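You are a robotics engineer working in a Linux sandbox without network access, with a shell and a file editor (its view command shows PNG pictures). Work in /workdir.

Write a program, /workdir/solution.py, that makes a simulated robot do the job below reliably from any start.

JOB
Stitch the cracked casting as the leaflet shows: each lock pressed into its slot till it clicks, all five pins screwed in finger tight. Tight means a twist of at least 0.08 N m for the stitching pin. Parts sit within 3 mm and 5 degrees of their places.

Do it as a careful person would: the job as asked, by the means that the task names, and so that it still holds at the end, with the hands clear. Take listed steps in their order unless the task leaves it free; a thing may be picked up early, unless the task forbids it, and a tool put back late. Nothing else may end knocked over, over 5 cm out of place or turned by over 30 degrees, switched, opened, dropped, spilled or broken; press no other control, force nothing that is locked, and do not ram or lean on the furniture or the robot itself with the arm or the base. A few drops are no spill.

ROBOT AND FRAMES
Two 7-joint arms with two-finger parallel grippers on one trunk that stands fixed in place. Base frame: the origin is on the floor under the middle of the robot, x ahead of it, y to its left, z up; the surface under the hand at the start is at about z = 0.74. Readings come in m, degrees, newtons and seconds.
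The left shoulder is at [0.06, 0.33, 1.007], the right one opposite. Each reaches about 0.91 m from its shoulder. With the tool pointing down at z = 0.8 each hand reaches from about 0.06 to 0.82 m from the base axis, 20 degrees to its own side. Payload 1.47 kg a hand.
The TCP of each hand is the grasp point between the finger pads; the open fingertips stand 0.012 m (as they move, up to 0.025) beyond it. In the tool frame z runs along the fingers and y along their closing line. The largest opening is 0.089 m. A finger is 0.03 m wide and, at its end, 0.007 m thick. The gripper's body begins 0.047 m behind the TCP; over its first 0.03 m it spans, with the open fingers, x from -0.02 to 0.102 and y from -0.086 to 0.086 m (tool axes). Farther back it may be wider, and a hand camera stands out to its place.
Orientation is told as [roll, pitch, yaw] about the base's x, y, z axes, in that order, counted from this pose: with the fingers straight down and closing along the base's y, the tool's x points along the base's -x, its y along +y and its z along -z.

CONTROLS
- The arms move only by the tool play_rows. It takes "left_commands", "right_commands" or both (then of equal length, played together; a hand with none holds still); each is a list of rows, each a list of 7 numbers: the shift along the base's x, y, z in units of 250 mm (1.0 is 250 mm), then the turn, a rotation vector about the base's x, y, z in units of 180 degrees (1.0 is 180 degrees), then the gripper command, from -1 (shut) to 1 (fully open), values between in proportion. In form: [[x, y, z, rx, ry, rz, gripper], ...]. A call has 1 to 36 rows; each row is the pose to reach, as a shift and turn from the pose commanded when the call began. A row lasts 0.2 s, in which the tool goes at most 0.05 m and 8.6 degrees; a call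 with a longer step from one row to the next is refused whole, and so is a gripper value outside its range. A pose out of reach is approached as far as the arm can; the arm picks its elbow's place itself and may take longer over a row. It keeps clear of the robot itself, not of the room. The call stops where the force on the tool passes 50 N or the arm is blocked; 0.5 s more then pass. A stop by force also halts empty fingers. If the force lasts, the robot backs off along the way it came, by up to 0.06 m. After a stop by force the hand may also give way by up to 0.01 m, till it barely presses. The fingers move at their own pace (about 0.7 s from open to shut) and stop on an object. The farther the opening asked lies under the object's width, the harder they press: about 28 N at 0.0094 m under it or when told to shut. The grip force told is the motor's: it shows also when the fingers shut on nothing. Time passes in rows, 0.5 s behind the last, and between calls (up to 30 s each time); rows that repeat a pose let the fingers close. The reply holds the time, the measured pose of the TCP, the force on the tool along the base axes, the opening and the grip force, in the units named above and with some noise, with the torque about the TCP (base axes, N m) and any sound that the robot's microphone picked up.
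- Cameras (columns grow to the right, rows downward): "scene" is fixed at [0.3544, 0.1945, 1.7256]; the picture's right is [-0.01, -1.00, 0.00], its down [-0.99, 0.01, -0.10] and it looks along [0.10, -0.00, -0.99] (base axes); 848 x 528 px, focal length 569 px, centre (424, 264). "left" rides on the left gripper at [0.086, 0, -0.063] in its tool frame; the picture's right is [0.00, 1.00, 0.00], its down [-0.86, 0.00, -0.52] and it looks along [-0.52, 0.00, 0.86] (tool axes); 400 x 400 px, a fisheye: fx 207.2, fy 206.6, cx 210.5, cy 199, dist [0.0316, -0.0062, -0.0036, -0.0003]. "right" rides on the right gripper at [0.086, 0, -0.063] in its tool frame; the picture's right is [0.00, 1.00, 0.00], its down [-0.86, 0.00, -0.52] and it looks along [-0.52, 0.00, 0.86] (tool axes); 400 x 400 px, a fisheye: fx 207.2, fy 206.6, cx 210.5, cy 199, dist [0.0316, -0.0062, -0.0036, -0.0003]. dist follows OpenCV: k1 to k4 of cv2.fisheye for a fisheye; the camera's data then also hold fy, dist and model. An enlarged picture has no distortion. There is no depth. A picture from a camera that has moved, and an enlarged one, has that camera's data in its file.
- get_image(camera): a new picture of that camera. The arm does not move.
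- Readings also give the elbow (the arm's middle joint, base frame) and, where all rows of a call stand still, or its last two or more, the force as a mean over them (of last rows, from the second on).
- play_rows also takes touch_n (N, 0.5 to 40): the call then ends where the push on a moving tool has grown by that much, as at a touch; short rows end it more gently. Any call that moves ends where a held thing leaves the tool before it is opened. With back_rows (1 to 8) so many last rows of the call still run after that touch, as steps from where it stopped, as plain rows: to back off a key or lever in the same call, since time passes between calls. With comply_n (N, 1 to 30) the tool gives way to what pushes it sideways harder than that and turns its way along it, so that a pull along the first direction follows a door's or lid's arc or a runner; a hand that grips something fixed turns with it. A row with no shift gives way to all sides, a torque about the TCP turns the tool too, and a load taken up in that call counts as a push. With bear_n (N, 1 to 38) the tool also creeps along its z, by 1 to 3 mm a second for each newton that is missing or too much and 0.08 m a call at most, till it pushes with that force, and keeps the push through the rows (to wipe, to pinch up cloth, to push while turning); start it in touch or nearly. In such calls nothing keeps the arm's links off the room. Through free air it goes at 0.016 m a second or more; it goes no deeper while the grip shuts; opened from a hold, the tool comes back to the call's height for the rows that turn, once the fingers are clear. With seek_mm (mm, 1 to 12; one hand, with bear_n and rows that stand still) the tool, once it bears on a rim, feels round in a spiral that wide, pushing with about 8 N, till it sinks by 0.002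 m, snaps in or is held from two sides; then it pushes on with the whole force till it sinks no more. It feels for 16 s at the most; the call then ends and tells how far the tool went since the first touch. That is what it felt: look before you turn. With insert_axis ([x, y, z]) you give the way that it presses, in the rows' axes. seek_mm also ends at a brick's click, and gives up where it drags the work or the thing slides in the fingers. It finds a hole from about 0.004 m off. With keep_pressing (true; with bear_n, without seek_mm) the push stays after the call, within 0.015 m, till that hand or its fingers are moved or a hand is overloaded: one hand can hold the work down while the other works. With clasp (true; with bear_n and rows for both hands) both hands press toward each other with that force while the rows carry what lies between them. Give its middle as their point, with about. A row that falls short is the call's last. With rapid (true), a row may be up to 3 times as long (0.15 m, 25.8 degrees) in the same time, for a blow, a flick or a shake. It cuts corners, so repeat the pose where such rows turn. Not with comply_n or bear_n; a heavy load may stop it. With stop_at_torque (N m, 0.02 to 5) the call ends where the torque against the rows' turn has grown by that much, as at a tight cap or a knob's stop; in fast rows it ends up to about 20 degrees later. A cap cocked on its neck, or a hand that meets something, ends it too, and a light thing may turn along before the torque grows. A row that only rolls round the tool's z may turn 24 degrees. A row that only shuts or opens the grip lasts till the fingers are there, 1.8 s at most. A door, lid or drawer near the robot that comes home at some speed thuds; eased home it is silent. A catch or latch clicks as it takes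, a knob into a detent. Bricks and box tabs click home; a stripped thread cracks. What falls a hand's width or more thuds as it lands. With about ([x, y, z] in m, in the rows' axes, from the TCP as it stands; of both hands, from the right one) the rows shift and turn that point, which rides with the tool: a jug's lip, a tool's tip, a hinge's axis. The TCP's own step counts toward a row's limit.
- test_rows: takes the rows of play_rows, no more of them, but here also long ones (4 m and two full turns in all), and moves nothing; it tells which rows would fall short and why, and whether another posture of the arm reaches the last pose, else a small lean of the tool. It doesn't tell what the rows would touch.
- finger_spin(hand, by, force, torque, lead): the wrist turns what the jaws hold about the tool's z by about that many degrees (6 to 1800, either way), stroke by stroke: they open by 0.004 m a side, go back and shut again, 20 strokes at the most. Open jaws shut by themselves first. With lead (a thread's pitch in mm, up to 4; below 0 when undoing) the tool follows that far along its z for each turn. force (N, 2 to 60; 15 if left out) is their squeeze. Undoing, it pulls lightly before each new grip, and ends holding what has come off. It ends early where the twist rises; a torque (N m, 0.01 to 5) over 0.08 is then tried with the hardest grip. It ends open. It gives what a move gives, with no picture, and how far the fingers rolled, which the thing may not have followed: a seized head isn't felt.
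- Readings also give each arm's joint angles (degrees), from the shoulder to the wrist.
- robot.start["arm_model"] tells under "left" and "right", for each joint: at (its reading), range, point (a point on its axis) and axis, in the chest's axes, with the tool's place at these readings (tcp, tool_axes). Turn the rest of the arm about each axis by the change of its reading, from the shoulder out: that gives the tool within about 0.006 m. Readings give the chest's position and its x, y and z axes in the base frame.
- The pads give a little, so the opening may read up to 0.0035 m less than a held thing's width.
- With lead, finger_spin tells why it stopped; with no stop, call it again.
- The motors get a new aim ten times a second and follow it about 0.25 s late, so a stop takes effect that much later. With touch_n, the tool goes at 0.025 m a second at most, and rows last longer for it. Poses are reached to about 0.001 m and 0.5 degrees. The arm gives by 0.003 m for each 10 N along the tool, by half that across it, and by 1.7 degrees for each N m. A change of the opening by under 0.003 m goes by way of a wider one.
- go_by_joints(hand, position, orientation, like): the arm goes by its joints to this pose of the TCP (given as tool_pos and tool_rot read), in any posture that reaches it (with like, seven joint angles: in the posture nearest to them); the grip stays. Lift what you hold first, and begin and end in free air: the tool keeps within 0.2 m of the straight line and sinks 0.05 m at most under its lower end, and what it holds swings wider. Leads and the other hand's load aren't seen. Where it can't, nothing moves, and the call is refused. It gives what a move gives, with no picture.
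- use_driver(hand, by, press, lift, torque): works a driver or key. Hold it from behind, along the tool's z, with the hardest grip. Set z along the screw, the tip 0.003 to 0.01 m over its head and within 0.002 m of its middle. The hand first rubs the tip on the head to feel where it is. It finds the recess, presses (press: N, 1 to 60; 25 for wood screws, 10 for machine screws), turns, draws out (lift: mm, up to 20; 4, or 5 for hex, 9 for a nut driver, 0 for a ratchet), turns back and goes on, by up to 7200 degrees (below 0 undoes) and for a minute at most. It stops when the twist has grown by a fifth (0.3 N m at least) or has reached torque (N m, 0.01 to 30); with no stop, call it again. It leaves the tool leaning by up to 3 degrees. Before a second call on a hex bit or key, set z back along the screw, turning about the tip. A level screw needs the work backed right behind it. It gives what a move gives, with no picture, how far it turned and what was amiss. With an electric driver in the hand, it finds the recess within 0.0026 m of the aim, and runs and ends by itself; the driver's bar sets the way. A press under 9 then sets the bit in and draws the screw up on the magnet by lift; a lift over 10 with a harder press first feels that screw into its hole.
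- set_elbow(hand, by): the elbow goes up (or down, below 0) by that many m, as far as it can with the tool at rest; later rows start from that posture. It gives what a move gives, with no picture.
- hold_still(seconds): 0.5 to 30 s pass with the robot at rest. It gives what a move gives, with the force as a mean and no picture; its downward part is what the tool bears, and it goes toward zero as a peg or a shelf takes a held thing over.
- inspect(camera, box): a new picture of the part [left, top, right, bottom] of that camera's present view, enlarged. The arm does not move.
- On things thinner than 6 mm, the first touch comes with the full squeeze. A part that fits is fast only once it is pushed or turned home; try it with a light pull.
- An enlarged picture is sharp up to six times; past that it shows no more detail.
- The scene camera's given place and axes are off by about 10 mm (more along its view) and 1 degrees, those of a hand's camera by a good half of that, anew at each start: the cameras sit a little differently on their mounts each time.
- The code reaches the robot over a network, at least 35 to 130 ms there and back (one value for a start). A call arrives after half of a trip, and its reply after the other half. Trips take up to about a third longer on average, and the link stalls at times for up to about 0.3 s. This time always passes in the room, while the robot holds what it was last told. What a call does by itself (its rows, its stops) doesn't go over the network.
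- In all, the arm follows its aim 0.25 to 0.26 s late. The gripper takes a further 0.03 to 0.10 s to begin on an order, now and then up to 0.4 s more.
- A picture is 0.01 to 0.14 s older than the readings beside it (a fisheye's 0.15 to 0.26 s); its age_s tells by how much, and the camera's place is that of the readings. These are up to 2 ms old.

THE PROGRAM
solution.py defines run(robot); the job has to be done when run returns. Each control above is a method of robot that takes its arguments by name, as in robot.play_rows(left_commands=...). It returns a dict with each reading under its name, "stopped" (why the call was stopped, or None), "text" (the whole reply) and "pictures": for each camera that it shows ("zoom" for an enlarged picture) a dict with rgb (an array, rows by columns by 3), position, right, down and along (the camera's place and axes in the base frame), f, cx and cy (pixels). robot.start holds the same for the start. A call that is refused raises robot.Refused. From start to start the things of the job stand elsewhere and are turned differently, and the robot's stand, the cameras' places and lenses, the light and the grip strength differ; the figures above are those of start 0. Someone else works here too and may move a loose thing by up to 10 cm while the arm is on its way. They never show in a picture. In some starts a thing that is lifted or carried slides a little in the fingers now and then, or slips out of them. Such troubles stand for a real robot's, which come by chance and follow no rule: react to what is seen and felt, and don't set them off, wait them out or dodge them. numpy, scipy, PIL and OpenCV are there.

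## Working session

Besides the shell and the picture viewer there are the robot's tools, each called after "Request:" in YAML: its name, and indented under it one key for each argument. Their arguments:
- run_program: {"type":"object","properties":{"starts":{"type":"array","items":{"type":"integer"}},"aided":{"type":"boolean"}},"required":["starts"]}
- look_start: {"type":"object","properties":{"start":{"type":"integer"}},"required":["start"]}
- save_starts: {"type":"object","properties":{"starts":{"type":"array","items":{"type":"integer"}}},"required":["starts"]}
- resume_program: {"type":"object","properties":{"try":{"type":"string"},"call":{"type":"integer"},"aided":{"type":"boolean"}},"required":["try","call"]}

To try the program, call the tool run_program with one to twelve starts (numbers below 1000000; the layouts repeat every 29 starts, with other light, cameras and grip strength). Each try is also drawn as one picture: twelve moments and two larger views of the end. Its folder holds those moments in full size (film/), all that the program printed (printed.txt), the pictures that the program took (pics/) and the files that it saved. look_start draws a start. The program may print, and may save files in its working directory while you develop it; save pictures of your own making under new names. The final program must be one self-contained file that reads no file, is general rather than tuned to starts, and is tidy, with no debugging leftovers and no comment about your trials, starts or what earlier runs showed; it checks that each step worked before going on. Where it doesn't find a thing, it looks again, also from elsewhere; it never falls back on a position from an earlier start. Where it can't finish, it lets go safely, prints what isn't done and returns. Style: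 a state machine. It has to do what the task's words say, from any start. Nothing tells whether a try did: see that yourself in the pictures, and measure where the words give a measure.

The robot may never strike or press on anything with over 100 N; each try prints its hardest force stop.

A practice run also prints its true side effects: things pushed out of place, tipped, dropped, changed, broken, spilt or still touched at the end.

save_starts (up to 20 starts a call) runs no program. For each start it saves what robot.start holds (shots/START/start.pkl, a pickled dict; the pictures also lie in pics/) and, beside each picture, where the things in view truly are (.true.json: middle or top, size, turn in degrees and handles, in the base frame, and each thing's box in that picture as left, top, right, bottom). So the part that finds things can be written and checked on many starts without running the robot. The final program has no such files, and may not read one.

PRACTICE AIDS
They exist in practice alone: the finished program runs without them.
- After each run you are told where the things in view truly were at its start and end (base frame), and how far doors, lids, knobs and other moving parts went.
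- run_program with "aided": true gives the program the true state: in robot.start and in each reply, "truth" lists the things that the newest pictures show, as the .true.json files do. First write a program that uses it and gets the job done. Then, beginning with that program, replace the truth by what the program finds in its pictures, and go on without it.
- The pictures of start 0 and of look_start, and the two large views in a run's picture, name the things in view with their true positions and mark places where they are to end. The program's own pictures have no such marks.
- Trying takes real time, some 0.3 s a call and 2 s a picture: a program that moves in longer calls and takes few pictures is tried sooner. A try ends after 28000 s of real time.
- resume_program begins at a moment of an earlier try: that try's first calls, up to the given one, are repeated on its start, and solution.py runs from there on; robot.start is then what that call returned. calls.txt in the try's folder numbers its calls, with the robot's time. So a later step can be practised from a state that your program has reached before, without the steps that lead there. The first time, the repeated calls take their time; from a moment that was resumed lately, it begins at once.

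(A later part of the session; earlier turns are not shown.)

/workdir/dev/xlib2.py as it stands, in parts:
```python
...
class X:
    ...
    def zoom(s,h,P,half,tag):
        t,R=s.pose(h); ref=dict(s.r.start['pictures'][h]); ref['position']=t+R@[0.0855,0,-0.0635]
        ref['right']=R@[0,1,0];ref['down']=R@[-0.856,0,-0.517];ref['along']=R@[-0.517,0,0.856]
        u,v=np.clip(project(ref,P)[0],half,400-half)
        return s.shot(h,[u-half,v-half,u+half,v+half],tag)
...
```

View /workdir/v/a.png

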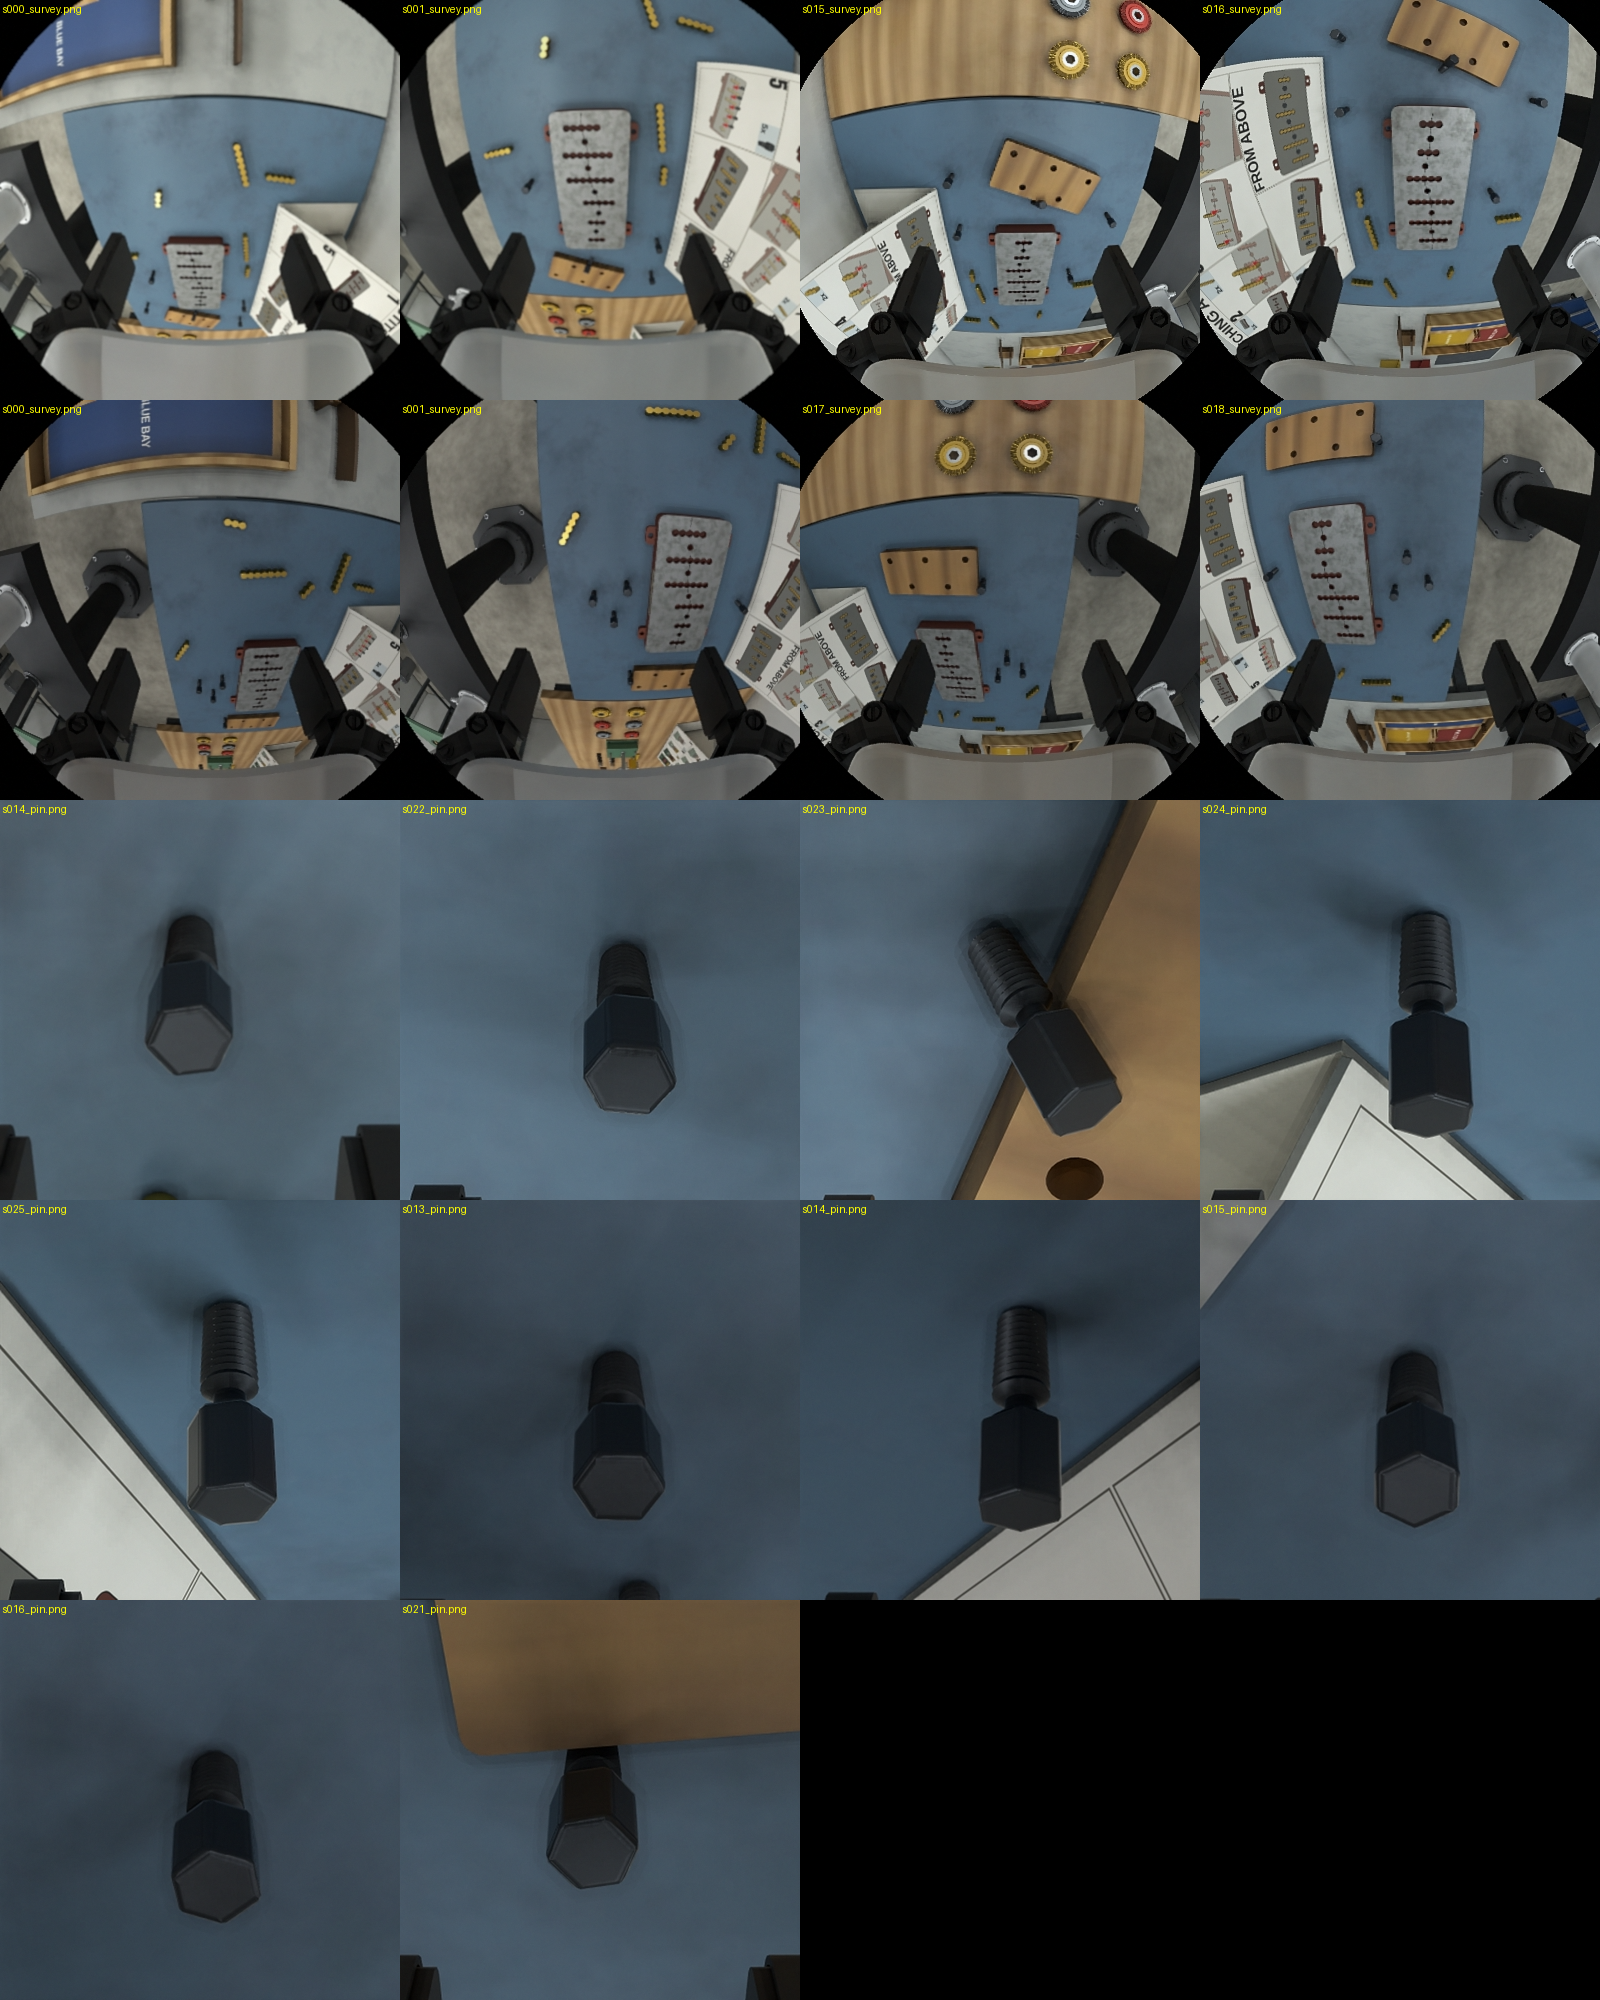

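View /workdir/v/b.png

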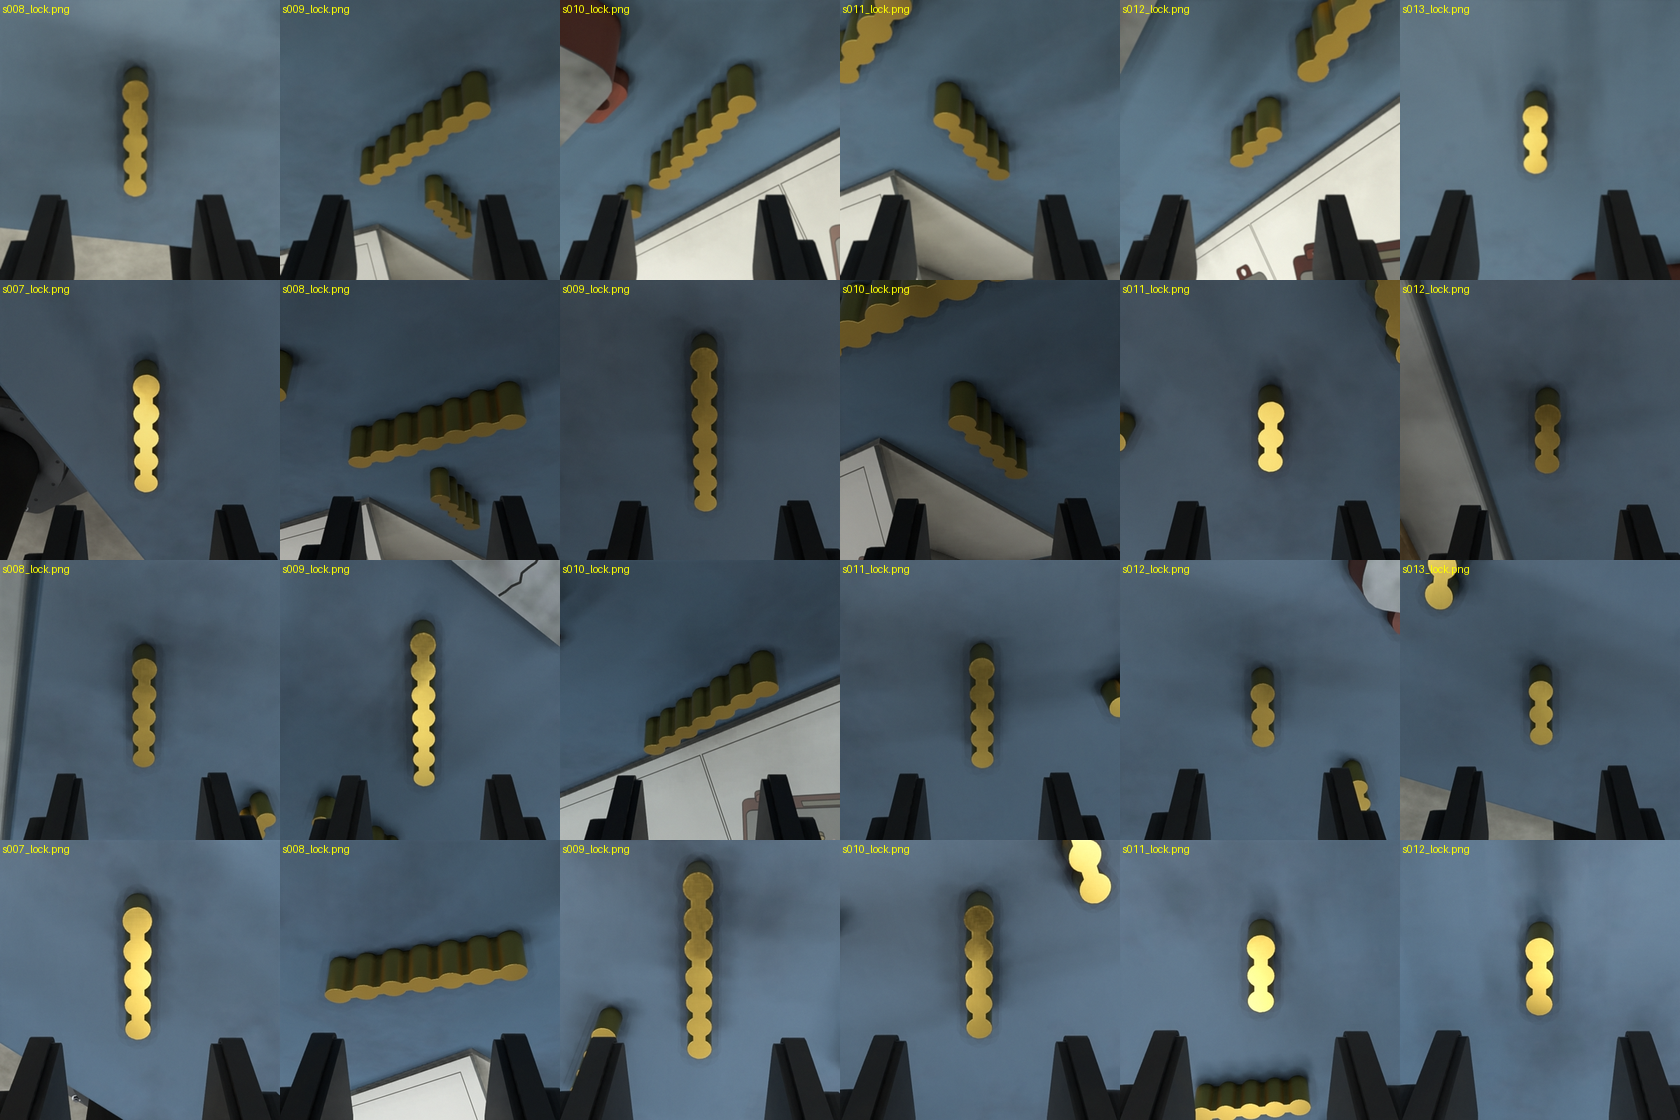

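```bash
mkdir -p /workdir/src; cd /workdir/src; cat > a_head.py <<'EOF'
"""Stitch a cracked casting: press in six locks, then screw in five pins finger tight.

Everything is found with the hand cameras, which are first calibrated on the casting.
Lengths are in metres and angles in degrees; a pose is a 4 x 4 matrix in the base frame.
"""
import math

import cv2
import numpy as np
from scipy import ndimage
from scipy.spatial.transform import Rotation

EOF
cat > b_geom.py <<'EOF'
# ---------------------------------------------------------------------------- geometry

UP = np.array([0.0, 0.0, 1.0])
TOOL_DOWN = np.diag([-1.0, 1.0, -1.0])


def turn(vector):
    """Rotation matrix of a rotation vector in degrees."""
    return Rotation.from_rotvec(vector, degrees=True).as_matrix()


def turn_between(start, end):
    """Rotation vector (base axes, degrees) that takes one pose's axes to another's."""
    return Rotation.from_matrix(end[:3, :3] @ start[:3, :3].T).as_rotvec(degrees=True)


def pose(position, axes=np.eye(3)):
    result = np.eye(4)
    result[:3, :3], result[:3, 3] = axes, position
    return result


def shifted(frame, shift):
    return pose(frame[:3, 3] + shift, frame[:3, :3])


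def nudged(frame, change):
    """The pose after a shift (change[:3]) and a turn (change[3:]) in its own axes."""
    return frame @ pose(change[:3], turn(change[3:6]))


def apply(frame, points):
    return np.asarray(points) @ frame[:3, :3].T + frame[:3, 3]


def unit(vector):
    return vector / np.maximum(np.linalg.norm(vector, axis=-1, keepdims=True), 1e-12)


def heading(vector):
    return math.degrees(math.atan2(vector[1], vector[0]))


def wrap(angle, period=360.0):
    return (angle + period / 2) % period - period / 2


def angle_between(a, b):
    return math.degrees(math.acos(np.clip(unit(a) @ unit(b), -1, 1)))


def tool_axes(yaw, pitch=0.0):
    """Tool axes with a level closing line. A pitch above 0 lifts the camera's side."""
    return turn([0, 0, yaw]) @ turn([0, pitch, 0]) @ TOOL_DOWN


def tool_yaw(tool):
    return heading(tool[:3, 1]) - 90.0


def ring(radius, z, count=24, x=0.0, phase=0.0):
    a = np.radians(phase + np.arange(count) * 360.0 / count)
    return np.c_[x + radius * np.cos(a), radius * np.sin(a), np.full(count, z)]


def corners(xs, ys, zs):
    return np.array([[x, y, z] for x in xs for y in ys for z in zs])


EOF
cat > c_view.py <<'EOF'
# ---------------------------------------------------------------------------- pictures

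class View:
    """A picture with its camera. mount corrects the place that the robot gives for the camera."""

    def __init__(self, picture, mount, tool=None, opening=OPENING_MAX):
        self.rgb = np.asarray(picture["rgb"], np.float32)
        axes = np.c_[picture["right"], picture["down"], picture["along"]]
        self.told = pose(picture["position"], Rotation.from_matrix(axes).as_matrix())
        self.camera = nudged(self.told, mount)
        self.focal = np.array([picture["f"], picture.get("fy", picture["f"])], float)
        self.centre = np.array([picture["cx"], picture["cy"]], float) - 0.5
        self.dist = picture.get("dist")
        self.tool, self.opening = tool, opening
        self._cache = {}

    def project(self, points, camera=None):
        camera = self.camera if camera is None else camera
        local = (np.asarray(points) - camera[:3, 3]) @ camera[:3, :3]
        if self.dist is None:
            return local[..., :2] / np.maximum(local[..., 2:], 1e-4) * self.focal + self.centre
        off_axis = np.linalg.norm(local[..., :2], axis=-1, keepdims=True)
        theta = np.minimum(np.arctan2(off_axis, local[..., 2:]), 1.5)
        return unit(local[..., :2]) * self._bend(theta) * self.focal + self.centre

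    def _bend(self, theta):
        return theta * (1 + sum(k * theta ** (2 * i + 2) for i, k in enumerate(self.dist)))

    def rays(self, pixels):
        flat = (np.asarray(pixels, float) - self.centre) / self.focal
        if self.dist is None:
            local = np.concatenate([flat, np.ones_like(flat[..., :1])], -1)
        else:
            grid = np.linspace(0, 1.5, 300)
            theta = np.interp(np.linalg.norm(flat, axis=-1, keepdims=True), self._bend(grid), grid)
            local = np.concatenate([unit(flat) * np.sin(theta), np.cos(theta)], -1)
        return unit(local) @ self.camera[:3, :3].T

    def on_level(self, pixels, z):
        rays, eye = self.rays(pixels), self.camera[:3, 3]
        return eye + rays * (z - eye[2]) / np.minimum(rays[..., 2:], -0.05)

    def scale(self, point):
        """Pixels per metre at a point."""
        return self.focal[0] / np.linalg.norm(point - self.camera[:3, 3])

    def _cached(self, name, make):
        if name not in self._cache:
            self._cache[name] = make()
        return self._cache[name]

    @property
    def clear(self):
        """1 where the picture shows the room, 0 on the robot's own hand and outside the lens."""
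        def make():
            mask = np.ones(self.rgb.shape[:2], np.uint8)
            if self.dist is not None:
                rows, columns = np.indices(mask.shape)
                mask[np.hypot(columns - self.centre[0], rows - self.centre[1]) > 1.02 * self.focal[0]] = 0
            if self.tool is not None:
                for part in gripper_parts(self.opening, seen_only=True):
                    pixels = self.project(apply(self.tool, part))
                    hull = cv2.convexHull(np.clip(pixels, -4000, 4000).round().astype(np.int32))
                    cv2.fillConvexPoly(mask, hull, 0)
            return cv2.erode(mask, np.ones((7, 7), np.uint8), borderValue=0).astype(np.float32)
        return self._cached("clear", make)

    def feature(self, name):
        """A lightly smoothed channel in which one kind of thing stands out against its surroundings."""
        def make():
            rgb = cv2.GaussianBlur(self.rgb, (0, 0), 0.6 if self.dist is not None else 1.0)
            r, g, b = np.moveaxis(rgb, 2, 0)
            if name == "slot":
                return -g / max(np.percentile(g, 75), 20.0)
            if name == "red":
                return (r - g) / (r + g + 10)
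            if name == "blue":
                return (b - r) / (b + r + 10)
            if name == "gold":
                return (np.minimum(r, 1.25 * g) - b) / (0.5 * (r + b) + 60)
            if name == "dark":
                return -np.log(rgb.max(2) + 12)
            return np.log(rgb + 12)
        return self._cached(name, make)

    def sample(self, image, pixels):
        pixels = np.asarray(pixels, np.float32)
        grid = pixels.reshape(-1, 1, 2) if pixels.ndim < 3 else pixels
        values = cv2.remap(image, grid, None, cv2.INTER_LINEAR, borderMode=cv2.BORDER_REPLICATE)
        return values.reshape(pixels.shape[:-1] + image.shape[2:])


class Outline:
    """Points of a model's outline (model axes) with their outward normals in one view."""

    def __init__(self, view, points, normals, feature, least):
        self.view, self.points, self.normals = view, points, normals
        self.feature, self.least = feature, least

    def edges(self, pixels, reach):
        """Offset along each normal to the best edge within reach (pixels), and its weight."""
        view = self.view
        step = max(0.5, reach / 12)
        span = math.ceil(max(1.0, step) / step)
        count = math.ceil(reach / step)
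        offsets = np.arange(-count - span - 1, count + span + 2) * step
        profile = view.sample(view.feature(self.feature), pixels[:, None] + offsets[:, None] * self.normals[:, None])
        drop = profile[:, :-2 * span] - profile[:, 2 * span:]
        if drop.ndim == 3:
            drop = np.linalg.norm(drop, axis=2)
        offsets = offsets[span:-span]
        before, middle, after = drop[:, :-2], drop[:, 1:-1], drop[:, 2:]
        peak = (middle >= before) & (middle > after) & (middle > 0)
        merit = np.where(peak, middle * np.exp(-0.5 * (offsets[1:-1] / reach) ** 2), 0)
        rows, best = np.arange(len(pixels)), merit.argmax(1)
        a, b, c = before[rows, best], middle[rows, best], after[rows, best]
        found = offsets[1:-1][best] + step * 0.5 * (a - c) / np.minimum(a - 2 * b + c, -1e-9)
        weight = np.clip(b / self.least - 0.5, 0, 1) * (merit[rows, best] > 0)
        return np.where(weight > 0, found, 0.0), weight


def flat_outline(view, frame, points, outward, feature, least):
    """Outline of a flat face whose points and outward directions are given in its frame."""
    pixels = view.project(apply(frame, points))
    along = view.project(apply(frame, points + 1e-4 * np.cross(UP, outward))) - pixels
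    normals = unit(np.c_[along[:, 1], -along[:, 0]])
    away = view.project(apply(frame, points + 1e-4 * outward)) - pixels
    normals *= np.sign(np.sum(normals * away, 1))[:, None]
    seen = view.sample(view.clear, pixels) > 0.9
    return Outline(view, points[seen], normals[seen], feature, least)


def silhouette(view, frame, parts, feature, least, spacing=0.0006):
    """Outline of a body that is made of convex parts."""
    hulls = []
    for part in parts:
        pixels = view.project(apply(frame, part))
        order = cv2.convexHull(pixels.astype(np.float32), returnPoints=False)[:, 0]
        sides = np.roll(pixels[order], -1, 0) - pixels[order]
        hulls.append((part[order], pixels[order], sides, unit(np.c_[sides[:, 1], -sides[:, 0]])))
    gap = max(spacing * view.scale(frame[:3, 3]), 1.0)
    points, normals = [], []
    for i, (vertices, pixels, sides, outward) in enumerate(hulls):
        run = np.r_[0, np.cumsum(np.linalg.norm(sides, axis=1))]
        at = np.arange(gap / 2, run[-1], gap)
        side = np.searchsorted(run, at, "right") - 1
        share = ((at - run[side]) / (run[side + 1] - run[side]))[:, None]
        spots = pixels[side] + share * sides[side]
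        keep = view.sample(view.clear, spots) > 0.9 if len(at) else np.zeros(0, bool)
        for j, (_, other, _, other_outward) in enumerate(hulls):
            if j != i:
                keep &= (spots @ other_outward.T - np.sum(other * other_outward, 1)).max(1) > 0.5
        points.append((vertices[side] + share * (np.roll(vertices, -1, 0) - vertices)[side])[keep])
        normals.append(outward[side][keep])
    return Outline(view, np.vstack(points), np.vstack(normals), feature, least)


def fit_edges(outlines_of, pixels_of, start, spread, reaches, tolerance=0.0003):
    """Fit parameters so that model outlines lie on the pictures' edges.

    spread is how far each parameter is believed to be from start (0 holds it). Returns the
    parameters and, for each outline, the share of its points that lie on an edge.
    """
    values, spread = np.array(start, float), np.array(spread, float)
    free = np.flatnonzero(spread)
    for reach in reaches:
        slopes, gaps, weights = [], [], []
        for outline in outlines_of(values):
            if len(outline.points) < 8:
                continue
            pixels = pixels_of(values, outline)
            scale = outline.view.scale(outline.where)
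            offsets, weight = outline.edges(pixels, max(reach * scale, 1.5))
            columns = []
            for i in free:
                moved = values.copy()
                moved[i] += 0.01 * spread[i]
                columns.append(np.sum((pixels_of(moved, outline) - pixels) * outline.normals, 1) / 0.01)
            slopes.append(np.array(columns).T / scale)
            gaps.append(offsets / scale)
            weights.append(weight)
        if not slopes:
            break
        slopes, gaps, weights = np.vstack(slopes), np.concatenate(gaps), np.concatenate(weights)
        strayed = (values - start)[free] / spread[free]
        step = np.zeros(len(free))
        for softness in (1.0, 0.5, 0.25, 0.15, 0.15):
            trust = weights / (1 + ((gaps - slopes @ step) / (softness * reach)) ** 2) / (0.6 * reach) ** 2
            step = np.linalg.solve(slopes.T @ (slopes * trust[:, None]) + np.eye(len(free)),
                                   slopes.T @ (gaps * trust) - strayed)
        values[free] += step * spread[free]
    support = []
    for outline in outlines_of(values):
        if len(outline.points) < 8:
            support.append(0.0)
            continue
        scale = outline.view.scale(outline.where)
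        offsets, weight = outline.edges(pixels_of(values, outline), max(3 * tolerance * scale, 2.0))
        support.append(float(np.mean(weight * (np.abs(offsets) < max(tolerance * scale, 0.7)))))
    return values, support


EOF
cd ../dev; cat > cal0.py <<'EOF'
import glob,pickle,sys
src=open('../src/a_head.py').read()+'OPENING_MAX=0.089\n'+open('../src/b_geom.py').read()+open('../src/c_view.py').read()
exec(src)
from xlib2 import rpy
SL=[(5,0.105,-0.011),(7,0.063,-0.004),(7,0.021,-0.002),(5,-0.021,0.011),(3,-0.063,0.006),(3,-0.105,0.004)]
HO=[(0.084,-0.007),(0.042,-0.004),(0,0.005),(-0.042,0.010),(-0.084,0.004)]
P=[];N=[];ID=[]
for k,(n,y,x) in enumerate(SL):
    for i in range(n):
        for a in np.radians(np.arange(0,360,15)):
            d=np.array([np.cos(a),np.sin(a),0])
            if abs(d[1])<0.75 and not((i==0 and d[0]<0) or (i==n-1 and d[0]>0)): continue
            P.append([x+(i-(n-1)/2)*0.011,y,0]+0.0053*d);N.append(d);ID.append(k)
for k,(y,x) in enumerate(HO):
    for a in np.radians(np.arange(0,360,12)):
        d=np.array([np.cos(a),np.sin(a),0]);P.append([x,y,0]+0.0048*d);N.append(d);ID.append(6+k)
P=np.array(P);N=np.array(N);ID=np.array(ID)
C={27:(0.532,0.12),9:(0.682,0.12),1:(0.632,0.22),5:(0.632,0.07)}
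for s,c in C.items():
  for h in ('left','right'):
    pics=[pickle.load(open(f,'rb')) for f in sorted(glob.glob(f'../runs/009_start{s}/*_cal.pkl'))]
    pics=[p for p in pics if p['cam']==h]
    if len(pics)<3: continue
    V=[View(p,np.zeros(6)) for p in pics]
    # per view camera fit
    from scipy.optimize import least_squares
    def frame(v): return pose([c[0]+v[6],c[1]+v[7],0.766+v[8]],turn([v[10],v[11],v[9]]))
    def pts(v): 
        Q=P.copy(); Q[:,:2]+=v[14:].reshape(-1,2)[ID]; return Q+N*np.where(ID<6,v[12],v[13])[:,None]
    def outl(v):
        O=[]
        for w in V:
            w.camera=nudged(w.told,v[:6]); F=frame(v)
            px=w.project(apply(F,P)); ok=w.sample(w.clear,px)>0.9
            o=flat_outline(w,F,P,N,'slot',0.08); o.where=F[:3,3]; o.ok=ok; O.append(o)
        return O
    def pix(v,o): return o.view.project(apply(frame(v),pts(v)[o.ok]),nudged(o.view.told,v[:6]))
    sp=np.r_[[0.006]*3,[0.6]*3,[0.005]*3,1,0,0,0,0,np.zeros(22)]
    v,sup=fit_edges(outl,pix,np.zeros(36),sp,[0.012,0.01,0.008,0.006,0.004,0.004,0.002,0.002,0.001])
    sp[12:14]=0.001
    v,sup=fit_edges(outl,pix,v,sp,[0.001,0.001,0.0006,0.0006],0.00015)
    np.set_printoptions(precision=2,suppress=True,linewidth=200)
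    print(s,h,len(V),'mount',v[:3]*1e3,v[3:6],'cast',v[6:9]*1e3,v[9:12],'r',v[12:14]*1e3,np.array(sup))
    sp[14:]=0.0005; sp[6:8]=0
    v,sup=fit_edges(outl,pix,v,sp,[0.001,0.001,0.0006,0.0006],0.00015)
    print('      dx',v[14::2]*1e3,'dy',v[15::2]*1e3,np.array(sup))
EOF
time python3 cal0.py
```

```text
27 left 5 mount [ 2.72  5.34 -6.37] [-0.04 -0.29  0.73] cast [-0.37  0.88  2.27] [-0.87  0.    0.  ] r [-0.04 -0.  ] [1.   1.   1.   1.   0.24]
      dx [-0.06 -0.01  0.01  0.01  0.    0.04 -0.02 -0.03 -0.    0.    0.09] dy [ 0.08 -0.   -0.02  0.    0.07 -0.06  0.06 -0.01 -0.03  0.02  0.01] [1.   1.   0.99 1.   0.24]
27 right 4 mount [-7.48 -1.13  2.83] [ 0.14  1.12 -0.63] cast [ 0.38  0.4  -1.85] [0.83 0.   0.  ] r [0.08 0.17] [0.98 0.58 0.78 0.88]
      dx [ 0.24 -0.19 -0.02  0.05  0.07 -0.01 -0.37 -0.1   0.02  0.11 -0.02] dy [ 0.28  0.03  0.03 -0.03 -0.22  0.27 -0.13  0.    0.04 -0.05  0.15] [0.95 0.69 0.81 0.86]
9 left 4 mount [-0.36 -2.85  2.01] [-0.02 -0.88  1.44] cast [ 0.39  0.88 -0.48] [-1.45  0.    0.  ] r [0.04 0.12] [0.99 0.94 0.93 1.  ]
      dx [-0.15 -0.06 -0.01  0.03  0.13  0.02 -0.08 -0.06 -0.01  0.08  0.05] dy [ 0.16 -0.03 -0.02 -0.01  0.03  0.12  0.06 -0.06 -0.01 -0.01  0.05] [1.   0.88 0.95 1.  ]
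1 left 5 mount [ -0.13  -1.79 -10.82] [-0.48 -0.17  0.67] cast [-0.45  0.96  0.64] [-0.27  0.    0.  ] r [0.01 0.09] [0.21 1.   1.   1.   1.  ]
      dx [ 0.07  0.01  0.03  0.01 -0.03  0.88 -0.01 -0.01 -0.01 -0.03 -0.03] dy [ 0.24  0.02 -0.   -0.03  0.01  0.71  0.09  0.02 -0.01 -0.01  0.04] [0.25 1.   1.   1.   1.  ]
5 left 4 mount [ 0.04  7.22 13.23] [ 0.51  0.11 -1.08] cast [-0.39  0.13  0.81] [1.03 0.   0.  ] r [0.05 0.15] [0.99 0.98 0.93 0.95]
      dx [-0.09  0.08  0.02  0.01 -0.08 -0.1  -0.12  0.07  0.   -0.06 -0.08] dy [-0.36 -0.1  -0.01  0.03  0.1  -0.03 -0.17 -0.02  0.01  0.04 -0.07] [0.99 0.98 0.93 0.98]
5 right 4 mount [-2.26 -3.01  4.04] [ 0.08 -0.38 -0.17] cast [-0.42  0.45 -0.42] [0.05 0.   0.  ] r [0.02 0.09] [1.  1.  1.  0.4]
      dx [ 0.46  0.01  0.06  0.09  0.11 -0.12 -0.01  0.01  0.06  0.09 -0.19] dy [0.11 0.04 0.02 0.03 0.07 0.03 0.08 0.03 0.02 0.02 0.12] [0.98 1.   1.   0.45]
real	0m5.572s
user	0m6.823s
sys	0m0.282s
```

```bash
cd /workdir; ls; ls src dev runs; cat src/a_head.py src/b_geom.py src/c_view.py
```

```text
dev
pics
runs
shots
solution.py
src
start0
v
dev:
cal0.py
e1.py
e2.py
e3.py
e4.py
e5.py
e6.py
m1.py
mont.py
xlib.py
xlib2.py

runs:
003_start3
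004_start0
005_start0
006_start0
007_start0
008_start0
009_start1
009_start27
009_start5
009_start9

src:
a_head.py
b_geom.py
c_view.py
"""Stitch a cracked casting: press in six locks, then screw in five pins finger tight.

Everything is found with the hand cameras, which are first calibrated on the casting.
Lengths are in metres and angles in degrees; a pose is a 4 x 4 matrix in the base frame.
"""
import math

import cv2
import numpy as np
from scipy import ndimage
from scipy.spatial.transform import Rotation

# ---------------------------------------------------------------------------- geometry

UP = np.array([0.0, 0.0, 1.0])
TOOL_DOWN = np.diag([-1.0, 1.0, -1.0])


def turn(vector):
    """Rotation matrix of a rotation vector in degrees."""
    return Rotation.from_rotvec(vector, degrees=True).as_matrix()


def turn_between(start, end):
    """Rotation vector (base axes, degrees) that takes one pose's axes to another's."""
    return Rotation.from_matrix(end[:3, :3] @ start[:3, :3].T).as_rotvec(degrees=True)


def pose(position, axes=np.eye(3)):
    result = np.eye(4)
    result[:3, :3], result[:3, 3] = axes, position
    return result


def shifted(frame, shift):
    return pose(frame[:3, 3] + shift, frame[:3, :3])


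def nudged(frame, change):
    """The pose after a shift (change[:3]) and a turn (change[3:]) in its own axes."""
    return frame @ pose(change[:3], turn(change[3:6]))


def apply(frame, points):
    return np.asarray(points) @ frame[:3, :3].T + frame[:3, 3]


def unit(vector):
    return vector / np.maximum(np.linalg.norm(vector, axis=-1, keepdims=True), 1e-12)


def heading(vector):
    return math.degrees(math.atan2(vector[1], vector[0]))


def wrap(angle, period=360.0):
    return (angle + period / 2) % period - period / 2


def angle_between(a, b):
    return math.degrees(math.acos(np.clip(unit(a) @ unit(b), -1, 1)))


def tool_axes(yaw, pitch=0.0):
    """Tool axes with a level closing line. A pitch above 0 lifts the camera's side."""
    return turn([0, 0, yaw]) @ turn([0, pitch, 0]) @ TOOL_DOWN


def tool_yaw(tool):
    return heading(tool[:3, 1]) - 90.0


def ring(radius, z, count=24, x=0.0, phase=0.0):
    a = np.radians(phase + np.arange(count) * 360.0 / count)
    return np.c_[x + radius * np.cos(a), radius * np.sin(a), np.full(count, z)]


def corners(xs, ys, zs):
    return np.array([[x, y, z] for x in xs for y in ys for z in zs])


# ---------------------------------------------------------------------------- pictures

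class View:
    """A picture with its camera. mount corrects the place that the robot gives for the camera."""

    def __init__(self, picture, mount, tool=None, opening=OPENING_MAX):
        self.rgb = np.asarray(picture["rgb"], np.float32)
        axes = np.c_[picture["right"], picture["down"], picture["along"]]
        self.told = pose(picture["position"], Rotation.from_matrix(axes).as_matrix())
        self.camera = nudged(self.told, mount)
        self.focal = np.array([picture["f"], picture.get("fy", picture["f"])], float)
        self.centre = np.array([picture["cx"], picture["cy"]], float) - 0.5
        self.dist = picture.get("dist")
        self.tool, self.opening = tool, opening
        self._cache = {}

    def project(self, points, camera=None):
        camera = self.camera if camera is None else camera
        local = (np.asarray(points) - camera[:3, 3]) @ camera[:3, :3]
        if self.dist is None:
            return local[..., :2] / np.maximum(local[..., 2:], 1e-4) * self.focal + self.centre
        off_axis = np.linalg.norm(local[..., :2], axis=-1, keepdims=True)
        theta = np.minimum(np.arctan2(off_axis, local[..., 2:]), 1.5)
        return unit(local[..., :2]) * self._bend(theta) * self.focal + self.centre

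    def _bend(self, theta):
        return theta * (1 + sum(k * theta ** (2 * i + 2) for i, k in enumerate(self.dist)))

    def rays(self, pixels):
        flat = (np.asarray(pixels, float) - self.centre) / self.focal
        if self.dist is None:
            local = np.concatenate([flat, np.ones_like(flat[..., :1])], -1)
        else:
            grid = np.linspace(0, 1.5, 300)
            theta = np.interp(np.linalg.norm(flat, axis=-1, keepdims=True), self._bend(grid), grid)
            local = np.concatenate([unit(flat) * np.sin(theta), np.cos(theta)], -1)
        return unit(local) @ self.camera[:3, :3].T

    def on_level(self, pixels, z):
        rays, eye = self.rays(pixels), self.camera[:3, 3]
        return eye + rays * (z - eye[2]) / np.minimum(rays[..., 2:], -0.05)

    def scale(self, point):
        """Pixels per metre at a point."""
        return self.focal[0] / np.linalg.norm(point - self.camera[:3, 3])

    def _cached(self, name, make):
        if name not in self._cache:
            self._cache[name] = make()
        return self._cache[name]

    @property
    def clear(self):
        """1 where the picture shows the room, 0 on the robot's own hand and outside the lens."""
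        def make():
            mask = np.ones(self.rgb.shape[:2], np.uint8)
            if self.dist is not None:
                rows, columns = np.indices(mask.shape)
                mask[np.hypot(columns - self.centre[0], rows - self.centre[1]) > 1.02 * self.focal[0]] = 0
            if self.tool is not None:
                for part in gripper_parts(self.opening, seen_only=True):
                    pixels = self.project(apply(self.tool, part))
                    hull = cv2.convexHull(np.clip(pixels, -4000, 4000).round().astype(np.int32))
                    cv2.fillConvexPoly(mask, hull, 0)
            return cv2.erode(mask, np.ones((7, 7), np.uint8), borderValue=0).astype(np.float32)
        return self._cached("clear", make)

    def feature(self, name):
        """A lightly smoothed channel in which one kind of thing stands out against its surroundings."""
        def make():
            rgb = cv2.GaussianBlur(self.rgb, (0, 0), 0.6 if self.dist is not None else 1.0)
            r, g, b = np.moveaxis(rgb, 2, 0)
            if name == "slot":
                return -g / max(np.percentile(g, 75), 20.0)
            if name == "red":
                return (r - g) / (r + g + 10)
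            if name == "blue":
                return (b - r) / (b + r + 10)
            if name == "gold":
                return (np.minimum(r, 1.25 * g) - b) / (0.5 * (r + b) + 60)
            if name == "dark":
                return -np.log(rgb.max(2) + 12)
            return np.log(rgb + 12)
        return self._cached(name, make)

    def sample(self, image, pixels):
        pixels = np.asarray(pixels, np.float32)
        grid = pixels.reshape(-1, 1, 2) if pixels.ndim < 3 else pixels
        values = cv2.remap(image, grid, None, cv2.INTER_LINEAR, borderMode=cv2.BORDER_REPLICATE)
        return values.reshape(pixels.shape[:-1] + image.shape[2:])


class Outline:
    """Points of a model's outline (model axes) with their outward normals in one view."""

    def __init__(self, view, points, normals, feature, least):
        self.view, self.points, self.normals = view, points, normals
        self.feature, self.least = feature, least

    def edges(self, pixels, reach):
        """Offset along each normal to the best edge within reach (pixels), and its weight."""
        view = self.view
        step = max(0.5, reach / 12)
        span = math.ceil(max(1.0, step) / step)
        count = math.ceil(reach / step)
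        offsets = np.arange(-count - span - 1, count + span + 2) * step
        profile = view.sample(view.feature(self.feature), pixels[:, None] + offsets[:, None] * self.normals[:, None])
        drop = profile[:, :-2 * span] - profile[:, 2 * span:]
        if drop.ndim == 3:
            drop = np.linalg.norm(drop, axis=2)
        offsets = offsets[span:-span]
        before, middle, after = drop[:, :-2], drop[:, 1:-1], drop[:, 2:]
        peak = (middle >= before) & (middle > after) & (middle > 0)
        merit = np.where(peak, middle * np.exp(-0.5 * (offsets[1:-1] / reach) ** 2), 0)
        rows, best = np.arange(len(pixels)), merit.argmax(1)
        a, b, c = before[rows, best], middle[rows, best], after[rows, best]
        found = offsets[1:-1][best] + step * 0.5 * (a - c) / np.minimum(a - 2 * b + c, -1e-9)
        weight = np.clip(b / self.least - 0.5, 0, 1) * (merit[rows, best] > 0)
        return np.where(weight > 0, found, 0.0), weight


def flat_outline(view, frame, points, outward, feature, least):
    """Outline of a flat face whose points and outward directions are given in its frame."""
    pixels = view.project(apply(frame, points))
    along = view.project(apply(frame, points + 1e-4 * np.cross(UP, outward))) - pixels
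    normals = unit(np.c_[along[:, 1], -along[:, 0]])
    away = view.project(apply(frame, points + 1e-4 * outward)) - pixels
    normals *= np.sign(np.sum(normals * away, 1))[:, None]
    seen = view.sample(view.clear, pixels) > 0.9
    return Outline(view, points[seen], normals[seen], feature, least)


def silhouette(view, frame, parts, feature, least, spacing=0.0006):
    """Outline of a body that is made of convex parts."""
    hulls = []
    for part in parts:
        pixels = view.project(apply(frame, part))
        order = cv2.convexHull(pixels.astype(np.float32), returnPoints=False)[:, 0]
        sides = np.roll(pixels[order], -1, 0) - pixels[order]
        hulls.append((part[order], pixels[order], sides, unit(np.c_[sides[:, 1], -sides[:, 0]])))
    gap = max(spacing * view.scale(frame[:3, 3]), 1.0)
    points, normals = [], []
    for i, (vertices, pixels, sides, outward) in enumerate(hulls):
        run = np.r_[0, np.cumsum(np.linalg.norm(sides, axis=1))]
        at = np.arange(gap / 2, run[-1], gap)
        side = np.searchsorted(run, at, "right") - 1
        share = ((at - run[side]) / (run[side + 1] - run[side]))[:, None]
        spots = pixels[side] + share * sides[side]
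        keep = view.sample(view.clear, spots) > 0.9 if len(at) else np.zeros(0, bool)
        for j, (_, other, _, other_outward) in enumerate(hulls):
            if j != i:
                keep &= (spots @ other_outward.T - np.sum(other * other_outward, 1)).max(1) > 0.5
        points.append((vertices[side] + share * (np.roll(vertices, -1, 0) - vertices)[side])[keep])
        normals.append(outward[side][keep])
    return Outline(view, np.vstack(points), np.vstack(normals), feature, least)


def fit_edges(outlines_of, pixels_of, start, spread, reaches, tolerance=0.0003):
    """Fit parameters so that model outlines lie on the pictures' edges.

    spread is how far each parameter is believed to be from start (0 holds it). Returns the
    parameters and, for each outline, the share of its points that lie on an edge.
    """
    values, spread = np.array(start, float), np.array(spread, float)
    free = np.flatnonzero(spread)
    for reach in reaches:
        slopes, gaps, weights = [], [], []
        for outline in outlines_of(values):
            if len(outline.points) < 8:
                continue
            pixels = pixels_of(values, outline)
            scale = outline.view.scale(outline.where)
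            offsets, weight = outline.edges(pixels, max(reach * scale, 1.5))
            columns = []
            for i in free:
                moved = values.copy()
                moved[i] += 0.01 * spread[i]
                columns.append(np.sum((pixels_of(moved, outline) - pixels) * outline.normals, 1) / 0.01)
            slopes.append(np.array(columns).T / scale)
            gaps.append(offsets / scale)
            weights.append(weight)
        if not slopes:
            break
        slopes, gaps, weights = np.vstack(slopes), np.concatenate(gaps), np.concatenate(weights)
        strayed = (values - start)[free] / spread[free]
        step = np.zeros(len(free))
        for softness in (1.0, 0.5, 0.25, 0.15, 0.15):
            trust = weights / (1 + ((gaps - slopes @ step) / (softness * reach)) ** 2) / (0.6 * reach) ** 2
            step = np.linalg.solve(slopes.T @ (slopes * trust[:, None]) + np.eye(len(free)),
                                   slopes.T @ (gaps * trust) - strayed)
        values[free] += step * spread[free]
    support = []
    for outline in outlines_of(values):
        if len(outline.points) < 8:
            support.append(0.0)
            continue
        scale = outline.view.scale(outline.where)
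        offsets, weight = outline.edges(pixels_of(values, outline), max(3 * tolerance * scale, 2.0))
        support.append(float(np.mean(weight * (np.abs(offsets) < max(tolerance * scale, 0.7)))))
    return values, support
```

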